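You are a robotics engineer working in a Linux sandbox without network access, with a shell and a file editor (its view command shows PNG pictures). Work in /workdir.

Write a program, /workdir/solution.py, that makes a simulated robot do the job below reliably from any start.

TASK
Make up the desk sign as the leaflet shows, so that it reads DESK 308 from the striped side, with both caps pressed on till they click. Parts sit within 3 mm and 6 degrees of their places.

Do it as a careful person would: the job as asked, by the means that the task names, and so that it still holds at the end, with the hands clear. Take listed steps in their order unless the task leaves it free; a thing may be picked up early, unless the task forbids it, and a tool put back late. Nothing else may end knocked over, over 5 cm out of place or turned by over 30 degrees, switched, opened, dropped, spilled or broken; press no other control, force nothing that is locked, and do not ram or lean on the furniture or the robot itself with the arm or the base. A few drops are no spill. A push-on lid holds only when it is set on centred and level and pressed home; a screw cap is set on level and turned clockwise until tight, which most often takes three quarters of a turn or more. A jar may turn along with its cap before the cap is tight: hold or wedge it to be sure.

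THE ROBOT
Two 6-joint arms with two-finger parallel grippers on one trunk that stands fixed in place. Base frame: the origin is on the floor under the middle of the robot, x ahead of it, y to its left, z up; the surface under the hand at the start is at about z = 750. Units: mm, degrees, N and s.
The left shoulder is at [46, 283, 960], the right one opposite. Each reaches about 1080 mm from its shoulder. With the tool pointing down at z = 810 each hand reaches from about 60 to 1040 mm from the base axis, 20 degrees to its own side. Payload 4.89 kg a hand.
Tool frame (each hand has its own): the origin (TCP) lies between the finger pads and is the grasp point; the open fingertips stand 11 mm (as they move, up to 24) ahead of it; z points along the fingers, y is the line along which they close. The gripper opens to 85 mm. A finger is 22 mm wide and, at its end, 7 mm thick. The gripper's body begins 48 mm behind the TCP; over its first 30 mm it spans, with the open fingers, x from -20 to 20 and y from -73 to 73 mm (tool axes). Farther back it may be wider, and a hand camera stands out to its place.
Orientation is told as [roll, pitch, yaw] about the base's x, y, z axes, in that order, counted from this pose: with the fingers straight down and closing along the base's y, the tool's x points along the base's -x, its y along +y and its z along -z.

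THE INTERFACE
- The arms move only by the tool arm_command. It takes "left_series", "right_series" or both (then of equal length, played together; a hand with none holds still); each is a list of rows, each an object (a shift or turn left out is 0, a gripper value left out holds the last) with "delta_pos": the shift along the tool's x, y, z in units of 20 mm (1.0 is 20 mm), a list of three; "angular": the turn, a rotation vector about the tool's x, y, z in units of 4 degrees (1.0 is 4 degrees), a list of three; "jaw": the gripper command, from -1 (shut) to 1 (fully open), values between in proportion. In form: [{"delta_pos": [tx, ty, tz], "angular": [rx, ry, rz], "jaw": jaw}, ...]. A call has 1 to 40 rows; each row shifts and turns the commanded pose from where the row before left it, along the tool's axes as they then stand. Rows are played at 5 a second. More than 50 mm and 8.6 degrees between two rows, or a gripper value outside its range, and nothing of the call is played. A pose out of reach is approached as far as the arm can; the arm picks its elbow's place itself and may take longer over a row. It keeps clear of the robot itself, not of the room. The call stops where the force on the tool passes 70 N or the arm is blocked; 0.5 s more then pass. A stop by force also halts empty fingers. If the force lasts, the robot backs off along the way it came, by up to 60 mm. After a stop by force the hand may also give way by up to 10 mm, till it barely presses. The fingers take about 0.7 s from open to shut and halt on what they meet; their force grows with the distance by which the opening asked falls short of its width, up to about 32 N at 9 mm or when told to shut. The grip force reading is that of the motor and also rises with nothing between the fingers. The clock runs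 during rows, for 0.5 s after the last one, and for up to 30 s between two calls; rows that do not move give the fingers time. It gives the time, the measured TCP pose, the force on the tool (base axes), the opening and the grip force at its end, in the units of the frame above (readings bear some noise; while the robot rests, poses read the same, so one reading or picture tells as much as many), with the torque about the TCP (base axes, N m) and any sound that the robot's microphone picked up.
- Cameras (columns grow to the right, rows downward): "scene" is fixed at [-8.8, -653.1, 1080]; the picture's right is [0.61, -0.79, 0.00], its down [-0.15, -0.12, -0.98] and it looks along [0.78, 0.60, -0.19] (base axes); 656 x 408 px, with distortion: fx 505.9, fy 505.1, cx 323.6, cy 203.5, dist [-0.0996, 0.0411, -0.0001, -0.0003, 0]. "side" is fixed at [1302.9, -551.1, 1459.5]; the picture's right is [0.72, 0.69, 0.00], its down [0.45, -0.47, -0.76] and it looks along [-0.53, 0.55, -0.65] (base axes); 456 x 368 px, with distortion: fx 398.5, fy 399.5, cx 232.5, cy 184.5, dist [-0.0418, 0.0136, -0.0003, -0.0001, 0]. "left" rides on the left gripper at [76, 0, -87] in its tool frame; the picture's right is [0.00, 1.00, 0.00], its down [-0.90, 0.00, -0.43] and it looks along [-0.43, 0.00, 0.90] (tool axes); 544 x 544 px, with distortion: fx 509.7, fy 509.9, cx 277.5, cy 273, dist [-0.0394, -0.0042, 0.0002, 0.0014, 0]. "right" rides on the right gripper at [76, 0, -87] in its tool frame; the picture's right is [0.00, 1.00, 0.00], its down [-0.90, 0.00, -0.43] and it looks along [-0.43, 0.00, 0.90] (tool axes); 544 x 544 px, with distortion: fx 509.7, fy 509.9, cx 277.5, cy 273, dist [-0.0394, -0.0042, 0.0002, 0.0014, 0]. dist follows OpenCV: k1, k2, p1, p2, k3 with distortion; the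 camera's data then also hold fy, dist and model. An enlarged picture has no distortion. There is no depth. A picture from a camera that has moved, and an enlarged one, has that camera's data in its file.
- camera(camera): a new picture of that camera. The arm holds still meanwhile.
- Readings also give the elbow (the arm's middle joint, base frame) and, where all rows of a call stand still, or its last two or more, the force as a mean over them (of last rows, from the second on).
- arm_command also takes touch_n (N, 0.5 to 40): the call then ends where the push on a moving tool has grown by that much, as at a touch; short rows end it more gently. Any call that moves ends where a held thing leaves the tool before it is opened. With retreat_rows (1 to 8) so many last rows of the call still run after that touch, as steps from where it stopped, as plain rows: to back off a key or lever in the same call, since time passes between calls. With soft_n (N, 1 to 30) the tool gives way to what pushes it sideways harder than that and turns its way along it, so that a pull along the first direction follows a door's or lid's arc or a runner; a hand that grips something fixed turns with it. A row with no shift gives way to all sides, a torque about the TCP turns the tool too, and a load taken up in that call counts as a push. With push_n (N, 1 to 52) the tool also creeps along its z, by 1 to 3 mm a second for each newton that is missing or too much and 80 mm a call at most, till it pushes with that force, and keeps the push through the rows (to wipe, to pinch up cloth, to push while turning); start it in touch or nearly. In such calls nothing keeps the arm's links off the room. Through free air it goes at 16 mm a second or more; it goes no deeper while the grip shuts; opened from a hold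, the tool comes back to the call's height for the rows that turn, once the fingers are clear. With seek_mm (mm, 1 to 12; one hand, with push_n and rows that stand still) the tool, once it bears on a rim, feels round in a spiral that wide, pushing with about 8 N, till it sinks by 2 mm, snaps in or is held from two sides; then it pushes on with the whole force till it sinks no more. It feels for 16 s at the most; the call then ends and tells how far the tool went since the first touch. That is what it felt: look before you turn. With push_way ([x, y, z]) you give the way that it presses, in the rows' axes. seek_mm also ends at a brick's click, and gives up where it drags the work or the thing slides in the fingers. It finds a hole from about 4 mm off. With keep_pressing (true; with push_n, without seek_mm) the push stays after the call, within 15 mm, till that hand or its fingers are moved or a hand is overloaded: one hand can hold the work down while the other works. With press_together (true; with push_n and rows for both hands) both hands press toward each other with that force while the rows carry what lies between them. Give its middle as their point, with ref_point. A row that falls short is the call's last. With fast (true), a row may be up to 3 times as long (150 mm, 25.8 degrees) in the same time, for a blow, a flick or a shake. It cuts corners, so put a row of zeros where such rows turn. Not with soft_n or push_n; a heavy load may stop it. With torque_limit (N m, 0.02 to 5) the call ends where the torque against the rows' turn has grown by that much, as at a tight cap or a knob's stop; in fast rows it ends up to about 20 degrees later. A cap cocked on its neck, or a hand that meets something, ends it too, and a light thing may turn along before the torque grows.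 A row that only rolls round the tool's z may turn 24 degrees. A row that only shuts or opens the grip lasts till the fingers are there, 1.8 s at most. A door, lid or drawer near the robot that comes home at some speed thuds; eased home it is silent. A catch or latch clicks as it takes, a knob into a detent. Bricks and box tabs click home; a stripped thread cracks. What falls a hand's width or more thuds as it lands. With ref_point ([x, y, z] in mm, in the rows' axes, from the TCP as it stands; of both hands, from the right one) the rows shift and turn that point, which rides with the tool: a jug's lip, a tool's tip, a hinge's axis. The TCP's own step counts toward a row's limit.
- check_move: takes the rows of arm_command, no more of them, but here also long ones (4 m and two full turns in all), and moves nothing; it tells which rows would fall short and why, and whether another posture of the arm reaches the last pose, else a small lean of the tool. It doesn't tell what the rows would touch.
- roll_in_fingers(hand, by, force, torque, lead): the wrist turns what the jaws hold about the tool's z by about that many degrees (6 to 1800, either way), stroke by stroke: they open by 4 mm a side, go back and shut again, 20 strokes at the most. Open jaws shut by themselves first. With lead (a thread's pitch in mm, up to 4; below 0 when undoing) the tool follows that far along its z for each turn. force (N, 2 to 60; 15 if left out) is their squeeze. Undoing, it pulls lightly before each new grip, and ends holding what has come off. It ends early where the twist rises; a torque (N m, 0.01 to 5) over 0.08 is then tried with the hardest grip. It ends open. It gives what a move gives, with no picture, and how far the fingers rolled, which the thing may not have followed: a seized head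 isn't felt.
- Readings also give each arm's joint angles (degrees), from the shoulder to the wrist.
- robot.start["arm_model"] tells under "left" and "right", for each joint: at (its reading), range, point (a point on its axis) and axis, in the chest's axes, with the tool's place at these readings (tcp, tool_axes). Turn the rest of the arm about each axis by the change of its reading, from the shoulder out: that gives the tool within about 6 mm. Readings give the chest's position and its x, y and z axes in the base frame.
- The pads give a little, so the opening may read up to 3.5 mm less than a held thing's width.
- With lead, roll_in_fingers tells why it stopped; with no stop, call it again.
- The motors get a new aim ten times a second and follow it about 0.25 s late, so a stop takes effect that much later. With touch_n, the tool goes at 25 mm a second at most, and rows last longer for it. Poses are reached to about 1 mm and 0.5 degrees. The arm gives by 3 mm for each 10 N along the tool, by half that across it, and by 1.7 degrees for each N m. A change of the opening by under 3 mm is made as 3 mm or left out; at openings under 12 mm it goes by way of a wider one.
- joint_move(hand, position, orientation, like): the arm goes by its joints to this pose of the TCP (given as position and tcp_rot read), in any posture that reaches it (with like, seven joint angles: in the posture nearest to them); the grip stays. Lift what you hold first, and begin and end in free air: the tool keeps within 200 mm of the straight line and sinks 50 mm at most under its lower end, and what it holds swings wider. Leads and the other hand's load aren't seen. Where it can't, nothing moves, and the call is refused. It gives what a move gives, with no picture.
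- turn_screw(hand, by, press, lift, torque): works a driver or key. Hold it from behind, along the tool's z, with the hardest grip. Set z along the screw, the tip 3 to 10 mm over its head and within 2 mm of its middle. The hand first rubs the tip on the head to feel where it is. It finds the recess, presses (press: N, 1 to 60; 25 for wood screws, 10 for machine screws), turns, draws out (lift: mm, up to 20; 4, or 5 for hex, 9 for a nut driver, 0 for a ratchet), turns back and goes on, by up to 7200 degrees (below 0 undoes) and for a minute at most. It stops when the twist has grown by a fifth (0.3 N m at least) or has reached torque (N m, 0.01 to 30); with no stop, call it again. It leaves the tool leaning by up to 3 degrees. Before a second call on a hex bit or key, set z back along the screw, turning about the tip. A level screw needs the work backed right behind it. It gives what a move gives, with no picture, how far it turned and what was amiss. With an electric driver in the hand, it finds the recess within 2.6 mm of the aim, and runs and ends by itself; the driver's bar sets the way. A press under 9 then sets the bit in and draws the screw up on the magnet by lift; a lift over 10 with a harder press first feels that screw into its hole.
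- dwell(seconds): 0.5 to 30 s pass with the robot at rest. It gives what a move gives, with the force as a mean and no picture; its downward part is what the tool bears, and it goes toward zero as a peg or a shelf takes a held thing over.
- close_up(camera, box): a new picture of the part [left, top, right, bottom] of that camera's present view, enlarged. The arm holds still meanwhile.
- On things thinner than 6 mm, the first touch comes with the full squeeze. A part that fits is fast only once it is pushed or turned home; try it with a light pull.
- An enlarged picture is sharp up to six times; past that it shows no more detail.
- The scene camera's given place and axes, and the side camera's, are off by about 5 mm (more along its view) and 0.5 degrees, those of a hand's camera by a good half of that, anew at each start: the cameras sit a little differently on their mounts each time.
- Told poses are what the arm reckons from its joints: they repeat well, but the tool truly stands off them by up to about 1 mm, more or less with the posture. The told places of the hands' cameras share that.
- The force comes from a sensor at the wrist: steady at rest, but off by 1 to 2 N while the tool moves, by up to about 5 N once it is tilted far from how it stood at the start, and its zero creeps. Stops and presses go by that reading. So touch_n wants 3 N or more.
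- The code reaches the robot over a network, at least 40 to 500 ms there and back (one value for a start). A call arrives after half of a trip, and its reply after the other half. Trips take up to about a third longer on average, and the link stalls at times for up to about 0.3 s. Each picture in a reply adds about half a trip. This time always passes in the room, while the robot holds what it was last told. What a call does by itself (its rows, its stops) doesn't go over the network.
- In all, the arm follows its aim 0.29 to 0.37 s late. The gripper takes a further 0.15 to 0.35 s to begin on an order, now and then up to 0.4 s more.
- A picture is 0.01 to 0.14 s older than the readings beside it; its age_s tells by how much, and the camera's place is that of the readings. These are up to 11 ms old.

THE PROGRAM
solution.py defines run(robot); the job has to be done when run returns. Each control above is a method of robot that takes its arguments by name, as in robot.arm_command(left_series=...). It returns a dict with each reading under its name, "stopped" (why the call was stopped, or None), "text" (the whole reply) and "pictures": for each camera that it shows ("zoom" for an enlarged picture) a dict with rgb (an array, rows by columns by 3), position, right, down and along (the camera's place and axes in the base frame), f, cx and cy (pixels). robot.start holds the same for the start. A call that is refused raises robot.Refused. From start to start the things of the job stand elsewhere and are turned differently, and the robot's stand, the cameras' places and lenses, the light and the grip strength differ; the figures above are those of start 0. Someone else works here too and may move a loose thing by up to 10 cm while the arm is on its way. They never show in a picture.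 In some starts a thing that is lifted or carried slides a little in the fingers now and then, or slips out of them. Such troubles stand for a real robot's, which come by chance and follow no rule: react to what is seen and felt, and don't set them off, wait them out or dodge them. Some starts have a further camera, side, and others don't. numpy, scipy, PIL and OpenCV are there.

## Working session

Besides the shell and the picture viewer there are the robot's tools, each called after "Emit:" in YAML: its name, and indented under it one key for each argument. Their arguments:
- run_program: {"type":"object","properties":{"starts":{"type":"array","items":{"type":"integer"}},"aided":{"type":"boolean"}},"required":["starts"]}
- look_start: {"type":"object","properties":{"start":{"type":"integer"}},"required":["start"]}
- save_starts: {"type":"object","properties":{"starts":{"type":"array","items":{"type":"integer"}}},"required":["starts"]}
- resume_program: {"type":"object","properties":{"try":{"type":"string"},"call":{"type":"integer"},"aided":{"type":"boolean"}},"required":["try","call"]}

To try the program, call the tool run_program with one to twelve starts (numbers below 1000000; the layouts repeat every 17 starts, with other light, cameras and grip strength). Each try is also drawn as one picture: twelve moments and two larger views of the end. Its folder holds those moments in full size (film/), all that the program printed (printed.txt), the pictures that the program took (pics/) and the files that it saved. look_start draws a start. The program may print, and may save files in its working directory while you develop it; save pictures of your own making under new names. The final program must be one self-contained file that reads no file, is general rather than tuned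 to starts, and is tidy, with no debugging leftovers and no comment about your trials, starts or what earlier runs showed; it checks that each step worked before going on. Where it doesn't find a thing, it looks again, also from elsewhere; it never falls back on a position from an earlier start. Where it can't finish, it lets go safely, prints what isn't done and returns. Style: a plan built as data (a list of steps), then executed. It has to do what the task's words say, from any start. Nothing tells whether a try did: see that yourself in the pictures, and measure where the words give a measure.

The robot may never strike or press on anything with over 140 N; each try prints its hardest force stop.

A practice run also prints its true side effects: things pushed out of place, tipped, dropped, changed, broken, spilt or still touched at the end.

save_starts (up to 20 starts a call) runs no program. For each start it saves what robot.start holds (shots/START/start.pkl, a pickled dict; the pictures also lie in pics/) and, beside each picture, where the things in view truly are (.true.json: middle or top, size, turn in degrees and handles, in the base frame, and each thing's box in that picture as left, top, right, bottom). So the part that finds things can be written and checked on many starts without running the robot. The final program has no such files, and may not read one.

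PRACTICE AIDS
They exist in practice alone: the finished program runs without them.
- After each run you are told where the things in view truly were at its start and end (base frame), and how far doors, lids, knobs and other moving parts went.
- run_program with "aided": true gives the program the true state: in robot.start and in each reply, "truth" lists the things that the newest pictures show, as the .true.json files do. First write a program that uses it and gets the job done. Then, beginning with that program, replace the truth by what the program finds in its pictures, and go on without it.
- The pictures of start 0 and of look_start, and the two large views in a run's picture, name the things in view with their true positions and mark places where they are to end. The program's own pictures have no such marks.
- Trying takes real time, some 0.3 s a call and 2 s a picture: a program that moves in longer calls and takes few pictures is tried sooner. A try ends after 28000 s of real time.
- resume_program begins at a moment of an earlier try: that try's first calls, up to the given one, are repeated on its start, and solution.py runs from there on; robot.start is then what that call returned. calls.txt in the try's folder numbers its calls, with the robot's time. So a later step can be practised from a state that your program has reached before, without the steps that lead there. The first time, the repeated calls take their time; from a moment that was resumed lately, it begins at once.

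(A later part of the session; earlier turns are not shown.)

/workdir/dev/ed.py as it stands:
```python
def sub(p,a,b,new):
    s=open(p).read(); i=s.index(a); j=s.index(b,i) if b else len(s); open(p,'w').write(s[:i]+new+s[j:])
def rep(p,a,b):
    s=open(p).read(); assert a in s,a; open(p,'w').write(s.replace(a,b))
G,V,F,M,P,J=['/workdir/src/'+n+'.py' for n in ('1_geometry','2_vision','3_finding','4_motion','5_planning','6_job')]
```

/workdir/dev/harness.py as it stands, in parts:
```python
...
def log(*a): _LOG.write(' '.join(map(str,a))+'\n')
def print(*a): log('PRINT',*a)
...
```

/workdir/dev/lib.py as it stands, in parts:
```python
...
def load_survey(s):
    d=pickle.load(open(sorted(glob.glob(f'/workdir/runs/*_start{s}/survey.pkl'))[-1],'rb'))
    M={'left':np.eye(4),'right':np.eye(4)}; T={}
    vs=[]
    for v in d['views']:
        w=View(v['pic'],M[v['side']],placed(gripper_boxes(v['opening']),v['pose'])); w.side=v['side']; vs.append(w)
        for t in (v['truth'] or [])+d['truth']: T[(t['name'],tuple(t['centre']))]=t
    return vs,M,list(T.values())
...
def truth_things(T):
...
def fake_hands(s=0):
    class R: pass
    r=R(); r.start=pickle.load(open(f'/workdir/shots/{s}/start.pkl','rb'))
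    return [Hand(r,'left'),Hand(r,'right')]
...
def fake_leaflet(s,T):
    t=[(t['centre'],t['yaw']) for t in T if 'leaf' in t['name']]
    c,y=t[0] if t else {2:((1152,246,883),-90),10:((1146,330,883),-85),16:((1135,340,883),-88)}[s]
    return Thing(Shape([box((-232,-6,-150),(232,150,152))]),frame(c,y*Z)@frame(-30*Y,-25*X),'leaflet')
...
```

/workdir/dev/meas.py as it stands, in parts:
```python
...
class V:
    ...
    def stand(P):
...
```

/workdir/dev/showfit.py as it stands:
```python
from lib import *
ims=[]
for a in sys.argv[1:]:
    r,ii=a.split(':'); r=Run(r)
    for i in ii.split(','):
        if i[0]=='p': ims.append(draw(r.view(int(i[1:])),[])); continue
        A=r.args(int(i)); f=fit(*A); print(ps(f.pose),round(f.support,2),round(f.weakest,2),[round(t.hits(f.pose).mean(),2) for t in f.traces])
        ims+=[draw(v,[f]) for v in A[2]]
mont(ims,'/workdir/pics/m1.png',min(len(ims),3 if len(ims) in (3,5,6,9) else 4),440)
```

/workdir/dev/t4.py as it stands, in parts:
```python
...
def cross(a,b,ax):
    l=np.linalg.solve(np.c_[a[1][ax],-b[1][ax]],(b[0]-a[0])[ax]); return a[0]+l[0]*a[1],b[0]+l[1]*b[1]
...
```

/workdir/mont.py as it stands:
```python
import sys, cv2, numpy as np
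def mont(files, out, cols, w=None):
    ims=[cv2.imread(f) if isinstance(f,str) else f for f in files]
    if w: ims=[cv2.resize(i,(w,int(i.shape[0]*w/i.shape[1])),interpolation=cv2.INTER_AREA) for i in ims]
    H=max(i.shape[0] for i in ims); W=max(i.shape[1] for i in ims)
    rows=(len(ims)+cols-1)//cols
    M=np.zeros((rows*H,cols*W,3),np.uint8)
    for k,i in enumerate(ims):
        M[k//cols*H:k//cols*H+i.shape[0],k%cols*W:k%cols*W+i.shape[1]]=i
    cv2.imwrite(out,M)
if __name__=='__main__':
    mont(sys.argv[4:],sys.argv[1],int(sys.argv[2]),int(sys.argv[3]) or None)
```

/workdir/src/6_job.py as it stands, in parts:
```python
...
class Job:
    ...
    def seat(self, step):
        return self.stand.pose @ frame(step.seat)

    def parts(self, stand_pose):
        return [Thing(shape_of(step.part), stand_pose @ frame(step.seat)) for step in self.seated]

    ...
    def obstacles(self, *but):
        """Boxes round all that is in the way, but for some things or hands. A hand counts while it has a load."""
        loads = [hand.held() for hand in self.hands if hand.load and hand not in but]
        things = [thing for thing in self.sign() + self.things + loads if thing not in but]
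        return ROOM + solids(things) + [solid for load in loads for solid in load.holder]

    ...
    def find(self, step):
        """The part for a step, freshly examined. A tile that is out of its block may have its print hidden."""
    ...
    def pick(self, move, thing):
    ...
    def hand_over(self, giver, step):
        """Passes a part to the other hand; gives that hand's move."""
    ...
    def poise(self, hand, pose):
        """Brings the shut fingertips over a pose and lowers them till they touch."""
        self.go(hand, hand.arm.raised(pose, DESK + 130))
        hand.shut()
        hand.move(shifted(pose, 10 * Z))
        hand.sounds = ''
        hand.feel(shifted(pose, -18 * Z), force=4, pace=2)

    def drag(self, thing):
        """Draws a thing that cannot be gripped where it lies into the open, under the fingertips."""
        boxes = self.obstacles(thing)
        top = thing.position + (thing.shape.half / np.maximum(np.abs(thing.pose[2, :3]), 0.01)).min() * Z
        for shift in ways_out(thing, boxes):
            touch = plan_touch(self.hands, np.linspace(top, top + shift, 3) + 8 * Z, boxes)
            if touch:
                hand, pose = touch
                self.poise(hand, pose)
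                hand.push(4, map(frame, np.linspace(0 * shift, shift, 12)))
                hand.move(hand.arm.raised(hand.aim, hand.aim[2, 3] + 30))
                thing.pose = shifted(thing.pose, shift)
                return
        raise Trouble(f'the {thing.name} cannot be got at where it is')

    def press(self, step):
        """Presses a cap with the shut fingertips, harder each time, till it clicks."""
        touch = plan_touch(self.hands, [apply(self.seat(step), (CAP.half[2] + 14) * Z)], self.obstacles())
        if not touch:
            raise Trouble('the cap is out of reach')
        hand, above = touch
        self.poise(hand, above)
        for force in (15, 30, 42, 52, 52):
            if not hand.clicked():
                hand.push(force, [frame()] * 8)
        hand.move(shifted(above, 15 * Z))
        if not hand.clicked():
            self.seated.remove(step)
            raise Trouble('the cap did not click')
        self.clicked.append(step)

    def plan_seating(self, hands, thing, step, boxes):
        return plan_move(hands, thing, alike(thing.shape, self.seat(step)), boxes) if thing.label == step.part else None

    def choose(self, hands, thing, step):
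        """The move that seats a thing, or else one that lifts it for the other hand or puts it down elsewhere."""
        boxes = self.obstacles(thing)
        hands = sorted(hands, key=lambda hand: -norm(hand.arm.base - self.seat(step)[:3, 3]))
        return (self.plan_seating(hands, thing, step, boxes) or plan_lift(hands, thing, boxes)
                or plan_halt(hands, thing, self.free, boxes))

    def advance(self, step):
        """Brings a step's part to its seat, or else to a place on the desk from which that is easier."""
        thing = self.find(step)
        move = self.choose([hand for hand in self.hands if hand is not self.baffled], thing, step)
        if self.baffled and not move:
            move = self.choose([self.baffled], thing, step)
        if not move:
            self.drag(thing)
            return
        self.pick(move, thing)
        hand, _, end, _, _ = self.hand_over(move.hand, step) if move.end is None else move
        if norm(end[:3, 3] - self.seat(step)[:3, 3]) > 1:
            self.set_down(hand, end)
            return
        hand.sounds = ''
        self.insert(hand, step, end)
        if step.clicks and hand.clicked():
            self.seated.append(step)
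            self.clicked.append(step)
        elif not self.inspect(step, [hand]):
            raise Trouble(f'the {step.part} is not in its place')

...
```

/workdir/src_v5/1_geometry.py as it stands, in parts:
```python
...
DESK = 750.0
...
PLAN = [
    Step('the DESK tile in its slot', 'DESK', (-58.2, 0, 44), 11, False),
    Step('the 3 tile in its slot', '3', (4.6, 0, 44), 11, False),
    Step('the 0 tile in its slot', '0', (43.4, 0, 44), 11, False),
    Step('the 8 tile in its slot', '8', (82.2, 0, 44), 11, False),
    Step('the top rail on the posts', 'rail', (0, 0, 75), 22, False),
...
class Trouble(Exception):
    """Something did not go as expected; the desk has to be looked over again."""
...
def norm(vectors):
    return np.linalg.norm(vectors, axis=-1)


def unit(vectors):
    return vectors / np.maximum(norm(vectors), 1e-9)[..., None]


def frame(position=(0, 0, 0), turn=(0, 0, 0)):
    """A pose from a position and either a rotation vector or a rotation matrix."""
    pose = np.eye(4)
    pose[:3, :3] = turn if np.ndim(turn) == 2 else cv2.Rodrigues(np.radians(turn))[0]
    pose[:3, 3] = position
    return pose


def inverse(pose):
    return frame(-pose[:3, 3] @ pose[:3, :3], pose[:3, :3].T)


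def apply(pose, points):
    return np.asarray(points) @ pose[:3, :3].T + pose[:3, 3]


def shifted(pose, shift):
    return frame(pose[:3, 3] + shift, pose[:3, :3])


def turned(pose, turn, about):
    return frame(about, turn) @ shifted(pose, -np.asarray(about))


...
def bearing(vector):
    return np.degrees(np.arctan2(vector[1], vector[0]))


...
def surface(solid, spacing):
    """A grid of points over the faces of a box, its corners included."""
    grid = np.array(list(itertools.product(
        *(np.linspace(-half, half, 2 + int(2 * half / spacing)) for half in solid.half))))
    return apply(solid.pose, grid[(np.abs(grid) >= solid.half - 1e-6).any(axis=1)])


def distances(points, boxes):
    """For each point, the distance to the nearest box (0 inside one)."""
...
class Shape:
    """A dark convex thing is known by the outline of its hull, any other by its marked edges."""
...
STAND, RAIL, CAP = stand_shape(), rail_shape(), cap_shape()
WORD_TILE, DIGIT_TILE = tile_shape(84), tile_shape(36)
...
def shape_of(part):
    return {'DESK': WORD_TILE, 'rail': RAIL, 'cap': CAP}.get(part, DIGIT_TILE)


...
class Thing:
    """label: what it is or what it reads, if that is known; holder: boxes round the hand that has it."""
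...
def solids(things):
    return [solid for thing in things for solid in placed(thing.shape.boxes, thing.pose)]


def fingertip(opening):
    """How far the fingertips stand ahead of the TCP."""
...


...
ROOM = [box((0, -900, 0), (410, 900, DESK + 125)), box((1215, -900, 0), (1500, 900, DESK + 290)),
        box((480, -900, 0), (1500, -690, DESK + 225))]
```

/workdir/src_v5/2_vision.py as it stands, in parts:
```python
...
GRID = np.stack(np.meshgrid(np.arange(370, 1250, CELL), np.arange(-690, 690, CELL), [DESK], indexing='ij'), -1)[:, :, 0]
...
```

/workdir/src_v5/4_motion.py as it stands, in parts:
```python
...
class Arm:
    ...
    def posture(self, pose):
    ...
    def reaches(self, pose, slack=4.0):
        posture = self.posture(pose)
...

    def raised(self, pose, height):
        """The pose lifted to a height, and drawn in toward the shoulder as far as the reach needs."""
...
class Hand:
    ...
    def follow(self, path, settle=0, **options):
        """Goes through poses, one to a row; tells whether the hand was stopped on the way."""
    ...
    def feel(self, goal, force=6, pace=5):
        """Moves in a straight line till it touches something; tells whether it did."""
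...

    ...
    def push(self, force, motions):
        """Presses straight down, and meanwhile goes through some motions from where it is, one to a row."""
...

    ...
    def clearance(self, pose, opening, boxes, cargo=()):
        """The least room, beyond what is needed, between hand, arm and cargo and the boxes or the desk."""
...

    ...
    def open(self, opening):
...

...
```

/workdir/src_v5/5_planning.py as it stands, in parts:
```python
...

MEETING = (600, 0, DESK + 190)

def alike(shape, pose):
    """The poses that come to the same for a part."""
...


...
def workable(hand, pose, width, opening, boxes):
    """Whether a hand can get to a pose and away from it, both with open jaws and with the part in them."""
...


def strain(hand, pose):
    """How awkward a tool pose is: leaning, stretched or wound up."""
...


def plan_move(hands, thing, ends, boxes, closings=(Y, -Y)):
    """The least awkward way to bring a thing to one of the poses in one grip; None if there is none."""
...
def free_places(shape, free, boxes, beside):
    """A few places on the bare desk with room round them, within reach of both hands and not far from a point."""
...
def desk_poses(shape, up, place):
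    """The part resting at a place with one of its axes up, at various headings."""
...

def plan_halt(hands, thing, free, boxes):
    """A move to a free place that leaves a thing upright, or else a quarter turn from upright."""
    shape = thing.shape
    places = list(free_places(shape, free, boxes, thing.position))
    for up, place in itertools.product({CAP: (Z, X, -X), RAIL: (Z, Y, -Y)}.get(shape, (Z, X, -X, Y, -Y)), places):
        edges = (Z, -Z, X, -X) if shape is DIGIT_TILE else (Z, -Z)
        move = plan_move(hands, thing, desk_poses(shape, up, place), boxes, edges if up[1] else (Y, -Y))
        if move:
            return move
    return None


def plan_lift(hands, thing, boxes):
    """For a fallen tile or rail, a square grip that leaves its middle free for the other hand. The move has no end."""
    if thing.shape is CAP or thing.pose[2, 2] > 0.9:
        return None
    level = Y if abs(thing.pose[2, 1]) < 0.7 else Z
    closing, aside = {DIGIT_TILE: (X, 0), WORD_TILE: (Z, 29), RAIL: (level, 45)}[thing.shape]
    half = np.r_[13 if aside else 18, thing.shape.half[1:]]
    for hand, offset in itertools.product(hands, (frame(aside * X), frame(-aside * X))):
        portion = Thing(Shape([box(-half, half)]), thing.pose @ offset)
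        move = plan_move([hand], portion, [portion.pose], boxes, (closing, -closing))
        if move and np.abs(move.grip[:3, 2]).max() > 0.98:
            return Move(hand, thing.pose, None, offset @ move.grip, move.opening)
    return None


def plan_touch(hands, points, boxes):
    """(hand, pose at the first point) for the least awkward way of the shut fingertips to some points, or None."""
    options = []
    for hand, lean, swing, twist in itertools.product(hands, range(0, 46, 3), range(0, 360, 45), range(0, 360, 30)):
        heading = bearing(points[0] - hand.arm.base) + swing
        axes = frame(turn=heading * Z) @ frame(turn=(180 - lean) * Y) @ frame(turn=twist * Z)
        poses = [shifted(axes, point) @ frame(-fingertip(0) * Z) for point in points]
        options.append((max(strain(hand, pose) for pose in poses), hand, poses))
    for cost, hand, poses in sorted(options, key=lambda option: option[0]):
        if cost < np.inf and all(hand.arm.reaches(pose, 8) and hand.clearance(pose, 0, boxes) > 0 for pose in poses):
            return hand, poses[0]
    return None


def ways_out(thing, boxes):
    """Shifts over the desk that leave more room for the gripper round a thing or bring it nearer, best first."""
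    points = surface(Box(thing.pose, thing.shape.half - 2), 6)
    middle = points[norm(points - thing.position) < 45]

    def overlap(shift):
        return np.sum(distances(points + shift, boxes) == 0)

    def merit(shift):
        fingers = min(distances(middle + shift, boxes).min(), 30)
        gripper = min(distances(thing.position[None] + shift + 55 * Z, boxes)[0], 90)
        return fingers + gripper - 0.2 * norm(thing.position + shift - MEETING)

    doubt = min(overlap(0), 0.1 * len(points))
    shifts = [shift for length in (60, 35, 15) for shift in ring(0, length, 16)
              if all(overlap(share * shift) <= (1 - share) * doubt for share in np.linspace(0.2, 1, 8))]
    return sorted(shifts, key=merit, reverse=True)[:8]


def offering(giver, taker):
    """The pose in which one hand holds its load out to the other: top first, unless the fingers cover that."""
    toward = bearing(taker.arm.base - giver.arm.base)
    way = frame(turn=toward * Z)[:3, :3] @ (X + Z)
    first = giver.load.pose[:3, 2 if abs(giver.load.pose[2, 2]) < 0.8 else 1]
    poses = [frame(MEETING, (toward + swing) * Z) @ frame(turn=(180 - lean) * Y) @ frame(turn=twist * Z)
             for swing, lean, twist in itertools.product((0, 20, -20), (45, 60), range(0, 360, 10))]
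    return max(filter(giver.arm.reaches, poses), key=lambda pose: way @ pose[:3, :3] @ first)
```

```bash
cd /workdir && for r in 027_start85 028_start79 028_start81 028_start82 026_start78 026_start73; do echo "== $r"; grep -A16 ">> drag" runs/$r/log.txt | grep -E ">> drag|TRUE|>> examine" | cut -c1-110 | head -7; done; echo; awk '/>> advance the 3 tile/{n++} n>=1' runs/032_start123/log.txt | grep -v -E "fit[0-9]|PIC|<<|>> pick|TRUE" | sed -n 18,62p | cut -c1-170
```

```text
== 027_start85
>> drag <WORD  [749.9  28.1 759.3][-134.2   -0.6   75.9]>
      TRUE word tile (750.0, 28.0, 759.0) -134.0 76
      TRUE word tile (753.0, 7.0, 752.0) -131.0 90
      TRUE word tile (753.0, 6.0, 752.0) -131.0 90
>> examine <WORD  [749.9 -31.9 759.3][-134.2   -0.6   75.9]>
>> drag <WORD  [753.8   6.7 752.5][-130.7   -0.    90. ]>
      TRUE word tile (752.0, -53.0, 752.0) -130.0 90
== 028_start79
>> drag <RAIL rail [693.3 112.1 840.2][74.5 -3.7  0.5]>
>> drag <RAIL rail [693.3 112.  840.2][74.5 -3.7  0.5]>
>> drag <RAIL rail [693.4 112.  840.1][74.5 -3.7  0.2]>
>> drag <RAIL rail [693.3 111.9 840.2][74.5 -3.7  0.7]>
>> drag <RAIL rail [693.5 112.  840.2][74.5 -3.7  0.5]>
>> drag <RAIL rail [693.2 112.1 840.2][74.5 -3.7  0.9]>
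>> drag <RAIL rail [693.2 112.  840.2][74.5 -3.7  1.1]>
== 028_start81
>> drag <RAIL rail [891.8 -43.3 839.8][92.5  3.7  0.3]>
>> drag <RAIL rail [892.  -43.6 839.9][92.6  3.7 -0.5]>
>> drag <RAIL rail [892.  -43.5 839.6][92.5  3.8 -0.5]>
>> drag <RAIL rail [891.9 -43.1 839.7][92.5  3.7 -0.7]>
>> drag <RAIL rail [891.8 -43.2 840. ][92.6  3.7 -1.1]>
>> drag <RAIL rail [891.9 -43.4 839.8][92.5  3.7  0.1]>
>> drag <RAIL rail [892.  -43.4 839.8][92.5  3.7 -0.2]>
== 028_start82
>> drag <RAIL rail [849.4  33.8 839.6][51.4  3.7 -1.3]>
>> drag <RAIL rail [849.1  33.8 839.8][51.5  3.7  0.2]>
>> drag <RAIL rail [849.3  34.  839.6][51.5  3.7  1. ]>
>> drag <RAIL rail [849.3  33.8 839.7][51.5  3.7  0.8]>
>> drag <RAIL rail [849.4  33.8 839.8][51.4  3.8 -0.3]>
>> drag <RAIL rail [849.3  33.6 839.5][51.5  3.7  0.1]>
>> drag <RAIL rail [849.2  33.6 839.8][51.5  3.7 -0.5]>
== 026_start78
>> drag <RAIL rail [726.6 125.4 769.1][94.9  0.  -0. ]>
      TRUE top rail (759.0, 126.0, 757.0) -87.0 0
>> examine <RAIL rail [786.6 125.4 769.1][94.9  0.  -0. ]>
>> drag <RAIL rail [758.6 125.3 757. ][93.3  0.  -0. ]>
      TRUE top rail (809.0, 130.0, 757.0) -64.0 0
>> examine <RAIL rail [818.6 125.3 757. ][93.3  0.  -0. ]>
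== 026_start73
>> drag <DIGIT  [958.9  92.2 758.5][-131.2  -10.3  -82.6]>
>> drag <RAIL rail [822.3   5.7 769.1][178.8  -0.    0. ]>
      TRUE top rail (816.0, -14.0, 758.0) -3.0 90
>> examine <RAIL rail [799.3 -49.7 769.1][178.8  -0.    0. ]>

    #130 t331.8 r n8 {'touch_n': 4}  [562.2, 45.5, 795.3] [-0.2, 0.1, 29.8] F [-0.6, 0.3, 0.8] w 4.8 41.7  
    #131 t334.3 r n7 {'touch_n': 3}  [561.8, 45.9, 791.6] [-0.2, 0.0, 29.8] F [-0.1, 0.6, 0.9] w 4.8 42.0 stopped in row 7 (right hand): the force on the tool changed by 
    #132 t336.3 r n1  -0.7929411764705883 [561.8, 45.9, 791.6] [-0.2, 0.1, 29.8] F [-0.2, 0.5, 0.9] w 8.1 0.1  
    #133 t338.8 r n7   [561.7, 45.7, 847.1] [-0.2, 0.0, 29.8] F [0.2, 0.2, 0.1] w 8.1 0.1  
NOTE set_down
>> advance the 3 tile in its slot
>> examine <DIGIT 3 [562.3  46.1 778. ][-150.    0.    0.]>
    #134 t344.0 r n20   [330.5, -482.5, 1131.3] [0.2, 0.1, 0.1] F [0.2, 1.2, 0.1] w 8.1 0.1  
    #135 t349.4 l n21   [592.2, 130.3, 923.7] [-0.2, -16.5, -110.1] F [0.8, 0.5, -1.0] w 85.1 0.1  
    #137 t353.0 l n8   [516.9, 123.9, 924.0] [0.2, -16.7, -60.0] F [1.1, -0.5, -1.5] w 85.1 0.1  
    #139 t356.5 l n8   [473.2, 61.9, 924.0] [-0.3, -16.5, -9.9] F [0.1, 0.0, -0.8] w 85.1 0.1  
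>> grasp move(left grip [ 1.2  0.  13.3][  0.   5. 180.] to [890.4  28.2 793.8][110.1   0.    0. ]) <DIGIT 3 [563.4  44.8 778. ][-150.3   -0.    -0. ]> 
    #141 t360.4 l n8   [538.4, 76.3, 870.2] [0.3, -4.8, 29.6] F [0.0, 0.0, 0.4] w 85.1 0.1  
    #142 t362.6 l n1  -0.3176470588235294 [538.4, 76.3, 870.3] [0.3, -4.9, 29.6] F [0.1, -0.1, 0.5] w 28.3 0.1  
    #144 t366.4 l n5 {'touch_n': 7}  [558.3, 41.6, 845.6] [0.0, -5.2, 29.7] F [-0.6, 0.6, -0.1] w 28.3 0.1  
    #145 t369.8 l n11 {'touch_n': 7}  [563.0, 43.7, 791.0] [0.0, -5.2, 29.6] F [0.2, 0.1, -0.3] w 28.3 0.2  
    #146 t371.2 l n1   [563.1, 43.8, 791.1] [0.0, -5.2, 29.6] F [0.2, 0.2, 0.1] w 28.3 0.0  
    #148 t373.9 l n1  -1 [563.1, 43.8, 791.1] [0.0, -5.2, 29.6] F [0.0, 0.3, 0.0] w 4.8 42.8  
    #149 t376.2 l n6 {'touch_n': 9}  [562.2, 43.1, 821.2] [0.0, -5.2, 29.6] F [0.3, 0.4, -0.7] w 4.8 42.2  
>> insert left the 3 tile in its slot [890.4  28.2 793.8][110.1   0.    0. ]
    #150 t381.1 l n18   [904.4, 62.4, 896.7] [0.2, -5.3, -70.2] F [0.5, 0.2, -0.4] w 4.8 42.2  
    #152 t383.9 l n3   [890.1, 28.5, 895.9] [0.2, -5.3, -70.2] F [0.4, 0.6, -0.9] w 4.8 41.9  
>> lower left [889.8  29.5 806.9][110.    5.2 180. ] 11
    #153 t386.2 l n15 {'touch_n': 6}  [889.0, 29.9, 875.9] [0.3, -5.2, -70.2] F [0.0, 1.0, -0.6] w 4.8 42.3 stopped in row 6 (left hand): the force on the tool changed by
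    #154 t389.6 l n11 {'push_n': 4}  [889.1, 31.8, 871.6] [0.1, -5.0, -70.0] F [-2.5, 6.3, 3.1] w 4.8 42.1  
    #155 t391.3 l n40 {'touch_n': 3}  [888.8, 31.5, 871.7] [0.1, -4.8, -70.0] F [-0.5, 3.0, 1.1] w 4.8 41.6 stopped in row 4 (left hand): the force on the tool changed by
    #156 t395.1 l n13 {'push_n': 4}  [888.8, 31.7, 871.1] [-0.1, -4.9, -69.9] F [-1.3, 5.0, 2.3] w 4.8 42.1  
    #157 t396.8 l n40 {'touch_n': 3}  [888.7, 31.6, 870.6] [-0.1, -4.4, -69.9] F [-0.6, 4.0, 2.4] w 4.8 42.2 stopped in row 3 (left hand): the force on the tool changed b
    #158 t399.1 l n6 {'touch_n': 9}  [889.6, 29.3, 899.5] [0.0, -5.1, -69.9] F [0.2, 0.2, -0.8] w 4.8 41.3  
    #159 t400.9 l n3   [905.4, 61.8, 894.7] [0.0, -6.3, -69.9] F [0.5, -0.9, -0.2] w 4.8 42.0  
    #161 t403.7 l n3   [889.1, 28.2, 908.2] [0.0, -5.6, -69.9] F [0.4, 0.6, -0.5] w 4.8 41.4  
>> lower left [889.2  29.4 806.9][110.    5.2 180. ] 23.300856813976225
    #162 t406.6 l n15 {'touch_n': 6}  [888.8, 29.8, 875.9] [0.1, -5.4, -69.9] F [-0.2, 2.0, 0.5] w 4.8 42.4 stopped in row 9 (left hand): the force on the tool changed by
    #163 t410.0 l n11 {'push_n': 4}  [888.4, 30.3, 874.0] [0.0, -5.1, -69.9] F [-2.0, 6.6, 3.4] w 4.8 41.9  
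    #164 t411.6 l n40 {'touch_n': 3}  [888.5, 30.4, 873.7] [0.0, -4.8, -69.9] F [-1.0, 3.9, 2.5] w 4.8 41.7 stopped in row 3 (left hand): the force on the tool changed by
    #165 t415.4 l n13 {'push_n': 4}  [888.4, 30.3, 873.8] [0.2, -5.0, -69.8] F [-1.3, 5.8, 3.0] w 4.8 42.2  
    #166 t417.1 l n40 {'touch_n': 3}  [888.7, 30.3, 873.4] [0.1, -4.8, -69.8] F [-2.1, 4.4, 1.9] w 4.8 41.9 stopped in row 4 (left hand): the force on the tool changed by
    #167 t419.5 l n6 {'touch_n': 9}  [889.2, 28.6, 902.6] [0.1, -5.6, -70.3] F [-0.1, 0.5, -0.4] w 4.8 41.8  
    #168 t421.3 l n3   [908.3, 60.7, 895.1] [0.0, -6.1, -70.3] F [0.1, -0.2, -0.4] w 4.8 41.7  
    #170 t424.2 l n3   [888.4, 30.3, 895.6] [0.2, -5.6, -70.3] F [0.6, 0.3, -0.6] w 4.8 42.3  
>> lower left [888.5  31.2 806.9][110.    5.2 180. ] 11
    #171 t426.7 l n15 {'touch_n': 6}  [888.7, 31.5, 871.3] [0.2, -5.2, -70.2] F [-0.5, 2.6, 0.5] w 4.8 41.6 stopped in row 8 (left hand): the force on the tool changed by
    #172 t430.0 l n11 {'push_n': 4}  [888.4, 32.7, 869.0] [0.0, -5.2, -70.2] F [-2.7, 7.1, 3.2] w 4.8 41.8  
    #173 t431.9 l n40 {'touch_n': 3}  [888.0, 32.6, 868.8] [0.1, -5.0, -70.1] F [-0.9, 4.1, 1.9] w 4.8 42.3 stopped in row 4 (left hand): the force on the tool changed by
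    #174 t435.6 l n13 {'push_n': 4}  [888.6, 32.7, 868.8] [0.3, -5.2, -70.1] F [-1.6, 6.9, 4.2] w 4.8 42.0  
```

```bash
cd /workdir && mkdir -p keep/032_start123 && cp runs/032_start123/pics/*zoom* keep/032_start123/; awk '/#141 /{p=1} /#156 /{p=0} p' runs/032_start123/log.txt | grep -E "TRUE|#1(48|49|50|51|52|53|54) |fit" | cut -c1-150 | head -40; cd dev && python3 showfit.py 032_start123:p147,p151,p160
```

```text
   fit63 DIGIT [143] [563.7  44.4 778. ][-150.1   -0.    -0. ] d [-0.1  0.5  0. ] [ 0.  -0.   0.2] sup 0.48 0.41 n 69
   fit64 DIGIT [147] [563.6  44.6 778. ][-150.1   -0.    -0. ] d [-0.  -0.2 -0. ] [0. 0. 0.] sup 0.57 0.62 n 68
    #148 t373.9 l n1  -1 [563.1, 43.8, 791.1] [0.0, -5.2, 29.6] F [0.0, 0.3, 0.0] w 4.8 42.8  
      TRUE number three tile (563.0, 44.0, 778.0) -150.0 0
    #149 t376.2 l n6 {'touch_n': 9}  [562.2, 43.1, 821.2] [0.0, -5.2, 29.6] F [0.3, 0.4, -0.7] w 4.8 42.2  
      TRUE number three tile (572.0, 49.0, 784.0) -150.0 23
    #150 t381.1 l n18   [904.4, 62.4, 896.7] [0.2, -5.3, -70.2] F [0.5, 0.2, -0.4] w 4.8 42.2  
      TRUE number three tile (908.0, 52.0, 860.0) 110.0 23
    #151 PIC left f496
   fit65 DIGIT [151] [905.6  61.6 881.7][109.9   0.   -0.3] d [ 0.  -0.7 -1.9] [ 0. -0.  0.] sup 0.48 0.00 n 21
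   fit66 DIGIT [151] [905.6  61.6 877.5][109.9   0.   -0.3] d [ 0.  -0.7 -3. ] [ 0. -0.  0.] sup 0.50 0.00 n 22
   fit67 DIGIT [151] [905.6  61.6 874.7][109.9   0.   -0.3] d [ 0.  -0.7 -2.8] [ 0. -0.  0.] sup 0.52 0.00 n 23
   fit68 DIGIT [151] [905.6  61.6 870.9][109.9   0.   -0.3] d [ 0.  -0.7 -3.6] [ 0. -0.  0.] sup 0.68 0.43 n 25
   fit69 DIGIT [151] [905.6  61.6 870.9][109.9   0.   -0.3] d [ 0.  -0.7 -0.6] [ 0. -0.  0.] sup 0.68 0.43 n 25
   fit70 DIGIT [151] [905.6  61.6 870.9][109.9   0.   -0.3] d [-0.  -0.7  2.4] [ 0. -0.  0.] sup 0.68 0.43 n 25
   fit71 DIGIT [151] [905.8  61.7 866.6][109.9   0.   -0.3] d [-0.  -1.   1.1] [ 0. -0.  0.] sup 0.44 0.33 n 27
   fit72 DIGIT [151] [905.7  61.6 865.3][109.9   0.   -0.3] d [-0.  -0.9  2.7] [ 0. -0.  0.] sup 0.48 0.05 n 29
   fit73 DIGIT [151] [905.9  61.7 861.3][109.9   0.   -0.3] d [-0.  -1.   1.8] [ 0. -0.  0.] sup 0.40 0.04 n 30
   fit74 DIGIT [151] [906.   61.7 857.4][109.9   0.   -0.3] d [-0.  -1.2  0.8] [ 0. -0.  0.] sup 0.45 0.05 n 31
   fit75 DIGIT [151] [906.   61.7 852.4][109.9   0.   -0.3] d [ 0.  -1.1 -1.2] [ 0. -0.  0.] sup 0.44 0.43 n 36
   fit76 DIGIT [151] [906.   61.7 852.4][109.9   0.   -0.3] d [-0.  -1.1  1.8] [ 0. -0.  0.] sup 0.44 0.43 n 36
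   fit77 DIGIT [151] [906.1  61.8 846.6][109.9   0.   -0.3] d [ 0.  -1.2 -1. ] [ 0. -0.  0.] sup 0.43 0.00 n 37
   fit78 DIGIT [151] [906.   61.8 843.9][109.9   0.   -0.3] d [-0.  -1.2 -0.6] [ 0. -0.  0.] sup 0.42 0.00 n 40
   fit79 STAND [151] [891.8  24.1 749.8][110.   0.   0.] d [0.2 0.1 0. ] [ 0.   0.  -0.1] sup 0.93 0.92 n 256
    #152 t383.9 l n3   [890.1, 28.5, 895.9] [0.2, -5.3, -70.2] F [0.4, 0.6, -0.9] w 4.8 41.9  
      TRUE number three tile (893.0, 18.0, 859.0) 110.0 23
    #153 t386.2 l n15 {'touch_n': 6}  [889.0, 29.9, 875.9] [0.3, -5.2, -70.2] F [0.0, 1.0, -0.6] w 4.8 42.3 stopped in row 6 (left hand): the force on
      TRUE word tile (911.0, -32.0, 795.0) 110.0 2
      TRUE number three tile (893.0, 19.0, 839.0) 110.0 23
    #154 t389.6 l n11 {'push_n': 4}  [889.1, 31.8, 871.6] [0.1, -5.0, -70.0] F [-2.5, 6.3, 3.1] w 4.8 42.1  
      TRUE number three tile (892.0, 21.0, 835.0) 110.0 24
      TRUE word tile (911.0, -31.0, 794.0) 110.0 1
```

View /workdir/pics/m1.png

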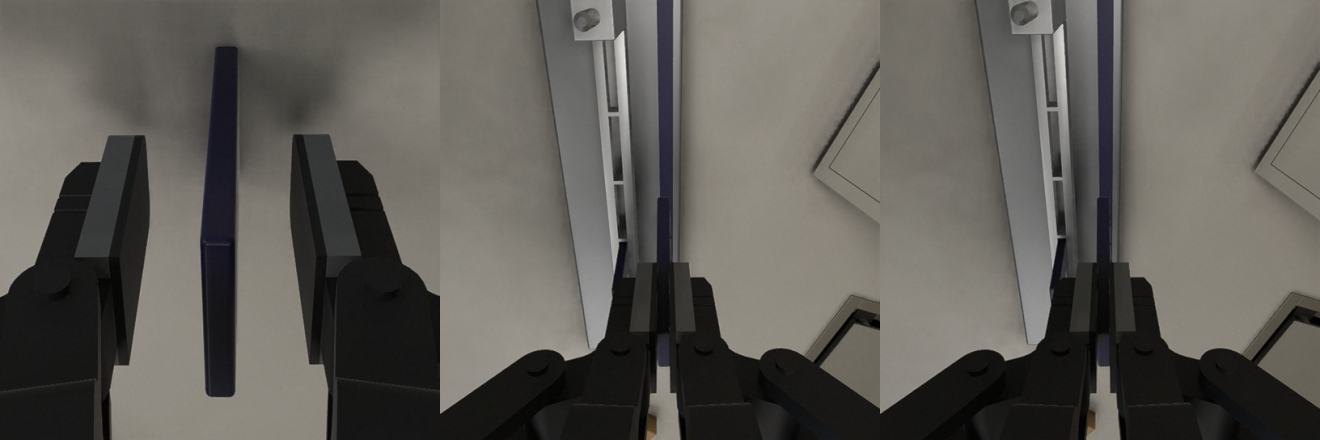

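```bash
cd /workdir/dev && grep -l "fake_leaflet" t*.py; cat smoke.py; python3 - <<'E'
from lib import *
for s in (13,115,2,121,4,123,0,1,3,5): h=fake_hands(s); print(s,s%17,h[1].arm.base,h[0].arm.base,h[1].arm.offset)
h=fake_hands(13)[1]
for ln in (0,5,10,20,30,40,50,60):
    out=[]
    for z in (770,807,862,900):
        r=600
        while h.arm.posture(frame(h.arm.base*(1,1,0)+(r,0,z),(180-ln)*Y)).slack>4: r+=2
        out.append(r)
    print(ln,out)
E
```

```text
t15.py
t24.py
t6.py
import pickle,runpy,os,tempfile
os.chdir(tempfile.mkdtemp())
class R:
    start=pickle.load(open('/workdir/shots/0/start.pkl','rb')); n=0
    class Refused(Exception): pass
    def arm_command(s,**k): print('smoke ok'); os._exit(0)
runpy.run_path('/workdir/solution.py')['run'](R()); print(open('notes.txt').read())
13 13 [  60.  -419.9  960.1] [ 60.  420.1 960.1] 133.74137
115 13 [  59.8 -420.   959.9] [ 59.8 420.  959.9] 133.95352000000003
2 2 [  60.  -420.1  960. ] [ 60.  419.9 960. ] 133.92575
121 2 [  60.  -419.9  959.9] [ 60.  420.1 959.9] 134.10792
4 4 [  60.  -419.9  960. ] [ 60.  420.1 960. ] 133.96567
123 4 [  60.1 -419.9  960. ] [ 60.1 420.1 960. ] 133.9885
0 0 [  59.9 -420.1  960.2] [ 59.9 419.9 960.2] 134.01691
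1 1 [  60.1 -420.1  959.9] [ 60.1 419.9 959.9] 133.81995
3 3 [  60. -420.  960.] [ 60. 420. 960.] 133.99393
5 5 [  60.  -419.8  960. ] [ 60.  420.2 960. ] 133.85993999999997
0 [922, 918, 912, 904]
5 [944, 940, 934, 926]
10 [964, 962, 956, 948]
20 [1000, 1000, 996, 990]
30 [1032, 1032, 1030, 1026]
40 [1054, 1056, 1056, 1054]
50 [1066, 1070, 1074, 1074]
60 [1070, 1076, 1082, 1084]
```

```bash
cd /workdir/dev && python3 - <<'E'
from ed import *
sub(P,"def plan_halt(","def plan_lift(",'''def plan_halt(hands, thing, seating, free, boxes):
    """A move to a free place that leaves a thing upright and ready for its seating, or a quarter turn from upright."""
    shape = thing.shape
    places = list(free_places(shape, free, boxes, thing.position))

    def ready(pose):
        tool = shifted(pose @ seating.grip, 10 * Z)
        return strain(seating.hand, tool) < np.inf and workable(seating.hand, tool, 0, seating.opening + 10, boxes)

    for up, place in itertools.product({CAP: (Z, X, -X), RAIL: (Z, Y, -Y)}.get(shape, (Z, X, -X, Y, -Y)), places):
        edges = (Z, -Z, X, -X) if shape is DIGIT_TILE else (Z, -Z)
        ends = [pose for pose in desk_poses(shape, up, place) if not up[2] or any(map(ready, alike(shape, pose)))]
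        move = plan_move(hands, thing, ends, boxes, edges if up[1] else (Y, -Y))
        if move:
            return move
    return None


''')
sub(P,"def plan_touch(","def ways_out(",'''def plan_touch(hands, points, boxes, pushed=()):
    """(hand, pose at the first point) for the least awkward way of the shut fingertips to some points, or None."""
    options = []
    for hand, lean, swing, twist in itertools.product(hands, range(0, 55, 3), range(0, 360, 45), range(0, 360, 30)):
        heading = bearing(points[0] - hand.arm.base) + swing
        axes = frame(turn=heading * Z) @ frame(turn=(180 - lean) * Y) @ frame(turn=twist * Z)
        poses = [shifted(axes, point) @ frame(-fingertip(0) * Z) for point in points]
        options.append((max(strain(hand, pose) for pose in poses), hand, poses))
    for cost, hand, poses in sorted(options, key=lambda option: option[0]):
        if (cost < np.inf and hand.clearance(poses[0], 0, pushed) > 0
                and all(hand.arm.reaches(pose, 8) and hand.clearance(pose, 0, boxes) > 0 for pose in poses)):
            return hand, poses[0]
    return None


''')
rep(P,"def offering(",'''def plan_slide(hands, thing, boxes):
    """A way to slide a thing to a better place: pushed from behind or else drawn under the tips; None if none."""
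    half, axes = thing.shape.half, thing.pose[:3, :3]
    offsets = (0, -0.7 * half[0], 0.7 * half[0]) if thing.shape in (RAIL, STAND) else (0,)
    top = thing.position + (half / np.maximum(np.abs(axes[2]), 0.01)).min() * Z
    for shift in ways_out(thing, boxes):
        way = unit(shift)
        for offset in offsets if np.abs(way @ axes).max() > 0.9 else ():
            behind = thing.position + offset * axes[:, 0] - (half[np.abs(way @ axes).argmax()] + 25) * way
            behind[2] = DESK + 9
            touch = plan_touch(hands, np.linspace(behind, behind + shift + 10 * way, 3), boxes, solids([thing]))
            if touch:
                return Slide(*touch, shift + 10 * way, False)
        touch = thing.shape is not STAND and plan_touch(hands, np.linspace(top, top + shift, 3) + 8 * Z, boxes)
        if touch:
            return Slide(*touch, shift, True)
    return None


def offering(''')
rep(P,"MEETING = (",'''# pose: where the shut fingers set in; stroke: their way from there; on_top: whether they bear on the thing.
Slide = namedtuple('Slide', 'hand pose stroke on_top')

MEETING = (''')
sub(J,"    def drag(self, thing):","    def press(",'''    def drag(self, thing):
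        """Slides a thing that the hands cannot work on where it is nearer, or into the open."""
        slide = plan_slide(self.hands, thing, self.obstacles(thing))
        if not slide:
            raise Trouble(f'the {thing.name} cannot be got at where it is')
        hand = slide.hand
        self.poise(hand, slide.pose)
        if slide.on_top:
            hand.push(4, map(frame, np.linspace(0, slide.stroke, 12)))
        else:
            hand.move(shifted(hand.aim, 2.5 * Z))
            hand.feel(shifted(hand.aim, slide.stroke), force=25, pace=3)
            hand.move(shifted(hand.aim, -6 * unit(slide.stroke)))
        hand.move(hand.arm.raised(hand.aim, hand.aim[2, 3] + 30))
        thing.pose = shifted(thing.pose, slide.stroke)
        self.stale = True

''')
E
grep -n "plan_halt\|plan_seating\|self.parts(\|self.sign()" ../src/6_job.py | cut -c1-170
```

```text
41:        return [self.stand] + self.parts(self.stand.pose) if self.stand else []
49:        things = [thing for thing in self.sign() + self.things + loads if thing not in but]
112:        fits = [fit(STAND, guess, views, (4, 4, 0, 0, 0, 2), solids(self.things + self.parts(guess)))
127:        self.things += find_blocks(views, self.sign() + self.things)
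129:            self.things += find_rail(views, self.sign() + self.things)
130:        self.things += find_strays(views, self.stand, self.sign() + self.things)
142:        plain = thing.label and not near(solids(self.sign()), thing.position, 50)
159:                spots = find_strays(views, self.stand, self.sign() + self.things)
174:            tiles = solids(each for each in self.sign() + self.things if each.shape in TILES)
202:        boxes = solids(self.sign()[1:] + self.things + covers)
216:        boxes = solids(self.sign() + [thing for thing in self.things if thing.label != step.part])
303:        move = self.plan_seating([taker], thing, step, boxes) or plan_halt([taker], thing, self.free, boxes)
395:    def plan_seating(self, hands, thing, step, boxes):
402:        return (self.plan_seating(hands, thing, step, boxes) or plan_lift(hands, thing, boxes)
403:                or plan_halt(hands, thing, self.free, boxes))
```

```bash
cd /workdir/dev && python3 - <<'E'
from ed import *
rep(P,"if thing.shape in (RAIL, STAND) else (0,)","if thing.label in ('rail', 'stand') else (0,)")
rep(P,"touch = thing.shape is not STAND and plan_touch(","touch = thing.label != 'stand' and plan_touch(")
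sub(J,"    def drag(self, thing):","    def press(",'''    def drag(self, thing, boxes):
        """Slides a thing nearer or into the open with the shut fingertips; tells whether there was a way to."""
        slide = plan_slide(self.hands, thing, boxes)
        if not slide:
            return False
        hand = slide.hand
        self.poise(hand, slide.pose)
        if slide.on_top:
            hand.push(4, map(frame, np.linspace(0, slide.stroke, 12)))
        else:
            hand.move(shifted(hand.aim, 2.5 * Z))
            hand.feel(shifted(hand.aim, slide.stroke), force=25, pace=3)
            hand.follow([shifted(hand.aim, -6 * unit(slide.stroke))], settle=1)
        hand.move(hand.arm.raised(hand.aim, hand.aim[2, 3] + 30))
        thing.pose = shifted(thing.pose, slide.stroke)
        self.stale = True
        return True

    def drag_stand(self):
        sign = Thing(Shape(STAND.boxes + solids(self.parts(frame()))), self.stand.pose, 'stand')
        dragged = self.drag(sign, ROOM + solids(self.things))
        self.stand.pose = sign.pose
        return dragged

''')
sub(J,"    def choose(self, hands, thing, step):","        if norm(end[:3, 3] - self.seat(step)[:3, 3]) > 1:",'''    def seating(self, step):
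        """A grip by which some hand could seat a step's part when its turn comes; None if there is none."""
        *earlier, part = [Thing(shape_of(each.part), self.seat(each), each.part) for each in PLAN[:PLAN.index(step) + 1]]
        fixtures = [thing for thing in self.things if thing.label in ('block', 'leaflet')]
        return self.plan_seating(self.hands, part, step, ROOM + solids([self.stand] + earlier + fixtures))

    def choose(self, hands, thing, step):
        """The move that seats a thing, or else one that lifts it for the other hand or puts it down elsewhere."""
        boxes = self.obstacles(thing)
        hands = sorted(hands, key=lambda hand: -norm(hand.arm.base - self.seat(step)[:3, 3]))
        return (self.plan_seating(hands, thing, step, boxes) or plan_lift(hands, thing, boxes)
                or plan_halt(hands, thing, self.seating(step), self.free, boxes))

    def advance(self, step):
        """Brings a step's part to its seat, or else the part or the stand to a place where that is easier."""
        seatings = [self.seating(each) for each in PLAN[PLAN.index(step):]]
        if not all(seatings) and self.drag_stand():
            return
        if not seatings[0]:
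            raise Trouble('the stand is out of reach')
        thing = self.find(step)
        move = self.choose([hand for hand in self.hands if hand is not self.baffled], thing, step)
        if self.baffled and not move:
            move = self.choose([self.baffled], thing, step)
        if move:
            self.carry(move, thing, step)
        elif not self.drag(thing, self.obstacles(thing)):
            raise Trouble(f'the {thing.name} cannot be got at where it is')

    def carry(self, move, thing, step):
        """Makes a move with a step's part; if that ends at the seat, it checks that the part is there."""
        self.pick(move, thing)
        hand, _, end, _, _ = self.hand_over(move.hand, step) if move.end is None else move
''')
rep(J,"        move = self.plan_seating([taker], thing, step, boxes) or plan_halt([taker], thing, self.free, boxes)\n",
"""        move = (self.plan_seating([taker], thing, step, boxes)
                or plan_halt([taker], thing, self.seating(step), self.free, boxes))
""")
E
sed -n 1,25p t24.py | cut -c1-220; nproc
```

```text
from lib import *
import time
H=fake_hands()
for s,lab,pose in ((12,'DESK',frame((843.8,-20.4,758.9),-75*X)),(13,'0',frame((937,22,761),94*Z)@frame(turn=-72*X)),(13,'0',frame((937,22,761),94*Z)@frame(turn=72*X)),(13,'rail',frame((826,-32,757),91*Z))):
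    vs,M,T=load_survey(s); th=truth_things(T)+[fake_leaflet(s,T)]; S=[t for t in th if t.label=='stand'][0]
    for st in PLAN:
        t=[t for t in th if t.label==st.part][0]
        if st.part==lab: break
        t.pose=S.pose@frame(st.seat)
    t.pose=pose; B=ROOM+solids(o for o in th if o is not t); t0=time.time()
    top = t.position + (t.shape.half / np.maximum(np.abs(t.pose[2, :3]), 0.01)).min() * Z
    for sh in ways_out(t,B):
        r=plan_touch(H,np.linspace(top,top+sh,3)+8*Z,B); print(lab,sh.round(),r and (r[0].side,lean(r[1])),round(time.time()-t0,1))
        if r: break
2
```

```bash
cd /workdir/dev && cat > t42.py <<'E'
from lib import *
import time
def layout(s):
    T={}
    for f in glob.glob(f'/workdir/shots/{s}/pics/*.true.json'):
        j=json.load(open(f)); j=j if isinstance(j,list) else j.get('things')
        for t in j: T[(t['name'],tuple(t['centre']))]=t
    try:
        for t in load_survey(s)[2]: T[(t['name'],tuple(t['centre']))]=t
    except Exception as e: pass
    T=list(T.values()); th=[]
    for t in truth_things(T)+[fake_leaflet(s,T)]:
        if not any(o.label==t.label and norm(o.position-t.position)<5 for o in th): th.append(t)
    return th
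class R: pass
r=R(); r.start=pickle.load(open('/workdir/shots/0/start.pkl','rb'))
FREE=np.minimum(np.minimum(GRID[...,0]-430,1100-GRID[...,0]),600-np.abs(GRID[...,1])).clip(0)
class Sim(Job):
    def find(s,step): return min((t for t in s.things if t.label==step.part),key=lambda t:norm(t.position-s.seat(step)[:3,3]))
    def carry(s,move,thing,step):
        if move.end is None: s.log.append('lift'); raise Trouble('lift')
        s.log.append(f"{move.hand.side[0]}{lean(move.end@move.grip)}")
        if norm(move.end[:3,3]-s.seat(step)[:3,3])>1: thing.pose=move.end; s.log[-1]+='H' if move.end[2,2]>.9 else 'LAY'
        else: s.things.remove(thing); s.seated.append(step)
    def drag(s,thing,boxes):
        sl=plan_slide(s.hands,thing,boxes)
        if not sl: return False
        off=apply(inverse(thing.pose),apply(sl.pose,fingertip(0)*Z))
        s.log.append(f"[{thing.label} {'TOP' if sl.on_top else 'push'} {sl.hand.side[0]}{lean(sl.pose)} x{off[0]:.0f} {sl.stroke[:2].round()}]")
        st=sl.stroke-(0 if sl.on_top else 12*unit(sl.stroke))
        if 40<abs(off[0])<110:
            piv=apply(thing.pose,-np.sign(off[0])*70*X); arm=apply(thing.pose,off[0]*X)-piv
            thing.pose=turned(thing.pose,np.degrees(np.cross(arm,st)/(arm@arm)),piv)
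        elif not(sl.on_top and lean(sl.pose)>20): thing.pose=shifted(thing.pose,st)
        return True
def sim(s,label,shift,yaw=0):
    j=Sim(r); th=layout(s); j.free=FREE; j.log=[]
    j.stand=[t for t in th if t.label=='stand'][0]; j.things=[t for t in th if t is not j.stand]
    if label:
        t=[t for t in th if t.label==label][0]; t.pose=shifted(t.pose,shift)@frame(turn=yaw*Z)
        if distances(surface(solids([t])[0],6),solids(o for o in th if o is not t)).min()<4: return None
    t0=time.time(); ok=True
    for step in PLAN:
        if label in('rail','cap') and PLAN.index(step)<(4 if label=='rail' else 5) : j.things.remove(j.find(step)); j.seated.append(step); continue
        if label=='rail' and step.part=='cap': continue
        j.log.append('|')
        try:
            for _ in range(6):
                if step not in j.seated: j.advance(step)
        except Trouble as e: j.log.append(str(e))
        if step not in j.seated: ok=False; break
    return ok,f"{s} {label} {np.round(shift)[:2]} {'ok' if ok else 'FAIL'} {' '.join(j.log)} {time.time()-t0:.0f}s"
if __name__=='__main__':
    print(sim(13,'stand',(53,-65,0))[1]); print(sim(2,'rail',(73,2,0),2)[1])
    for s in range(17): print(sim(s,'',(0,0,0))[1])
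E
python3 t42.py
```

```text
13 stand [ 53 -65] ok | [stand push r18 x-25 [-65.  27.]] r0 | r0 | l20 | l0H r10 | r0 | r0 | l5 9s
2 rail [73  2] ok | [rail push r39 x0 [-70.   0.]] r45 4s
0  [0 0] ok | r0 | r0 | l0 | l0 | r0 | l0 | r0 5s
1  [0 0] ok | r0 | r0 | l0 | r0 | l0 | r0 | r0 4s
2  [0 0] ok | r0 | r0 | l0 | l0 | r30 | r0 | r40 5s
3  [0 0] ok | r0 | r0 | l0H r0 | l35 | r0 | r0 | r0 6s
4  [0 0] ok | r0H l20 | r0H l5 | l0 | l0 | l5 | r10 | r15 7s
5  [0 0] ok | r0 | r5 | l5 | l10 | l0 | r0 | r25 5s
6  [0 0] ok | r0 | r0 | l0 | l0 | l0 | l0 | r0 5s
7  [0 0] ok | r10 | r0 | l10 | l0 | r0 | r25 | r0 5s
8  [0 0] ok | r5 | r0 | l0 | l0 | l0 | r15 | r0 5s
9  [0 0] ok | r5 | r0 | l0 | l0 | r0 | r20 | r0 5s
10  [0 0] ok | r0 | r10 | l0 | l0 | l0 | l0 | r0 5s
11  [0 0] ok | r0 | r0 | l0 | l0 | r0 | r5 | r0 5s
12  [0 0] ok | r10 | r0 | l0 | l0 | l0 | r25 | r0 5s
13  [0 0] ok | r0 | r5 | l10 | l0H r20 | r5 | r0 | l0 8s
14  [0 0] ok | r0 | r5 | l0 | l0 | l0 | r0 | r30 5s
15  [0 0] ok | r0 | r0 | l0H r0 | l0H r0 | r0 | r10 | r0 7s
16  [0 0] ok | r0 | r0 | l0 | l0 | l5 | r0 | r0 5s
```

```bash
cd /workdir/dev && cat > t43.py <<'E'
from t42 import *
k=int(sys.argv[1]); rng=np.random.default_rng(k)
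for label in sys.argv[2:]:
  for s in range(k%2,17,2):
    for a in range(0,360,60):
        a=np.radians(a+rng.uniform(-30,30)); o=sim(s,label,rng.uniform(60,100)*np.array([np.cos(a),np.sin(a),0]),rng.uniform(-3,3))
        if o: print(o[1],flush=True)
E
export OMP_NUM_THREADS=1 OPENBLAS_NUM_THREADS=1; (python3 t43.py 0 stand rail cap > /tmp/s0.txt 2>&1 & python3 t43.py 1 stand rail cap > /tmp/s1.txt 2>&1; wait); cat /tmp/s0.txt /tmp/s1.txt | wc -l; cat /tmp/s0.txt /tmp/s1.txt | grep -E "FAIL|push|TOP|LAY|Error" | cut -c1-210
```

```text
244
2 rail [65. 26.] FAIL | [rail TOP r33 x0 [-42.  42.]] [rail TOP r33 x0 [-42.  42.]] [rail TOP r33 x0 [-42.  42.]] [rail TOP r33 x0 [-42.  42.]] [rail TOP r33 x0 [-42.  42.]] [rail TOP r33 x0 [-42.  42.]] 21s
2 rail [30. 83.] FAIL | [rail TOP l21 x0 [-42.  42.]] [rail TOP l21 x0 [-42.  42.]] [rail TOP l21 x0 [-42.  42.]] [rail TOP l21 x0 [-42.  42.]] [rail TOP l21 x0 [-42.  42.]] [rail TOP l21 x0 [-42.  42.]] 21s
2 rail [ 34. -50.] ok | [rail push r24 x-0 [-70.   0.]] r5 5s
16 rail [42. 52.] ok | [rail push l18 x9 [-42. -17.]] l10 10s
16 rail [ 47. -84.] FAIL | [rail TOP l21 x-0 [-42. -42.]] [rail TOP l21 x-0 [-42. -42.]] [rail TOP l21 x-0 [-42. -42.]] [rail TOP l21 x-0 [-42. -42.]] [rail TOP l21 x-0 [-42. -42.]] [rail TOP l21 x-0 [-42. -42.
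12 cap [82. 17.] FAIL | the cap cannot be got at where it is 18s
1 stand [-58.  49.] ok | [stand push l18 x24 [49. 49.]] r0 | r0 | l0 | l0 | l0 | r0 | r0 15s
1 stand [-79.  43.] FAIL | the stand is out of reach 13s
1 stand [-59. -70.] ok | [stand push r15 x25 [49. 49.]] r0 | r0 | r0 | r0 | l0 | r0 | r0 13s
3 stand [54. 58.] ok | [stand push r15 x23 [-70.   0.]] r0 | r0 | l15 | l20 | r0 | r0 | r0 8s
5 stand [ 72. -38.] ok | [stand push r12 x25 [-27.  65.]] r0 | r15 | l15 | l20 | l5 | r0 | l30 8s
```

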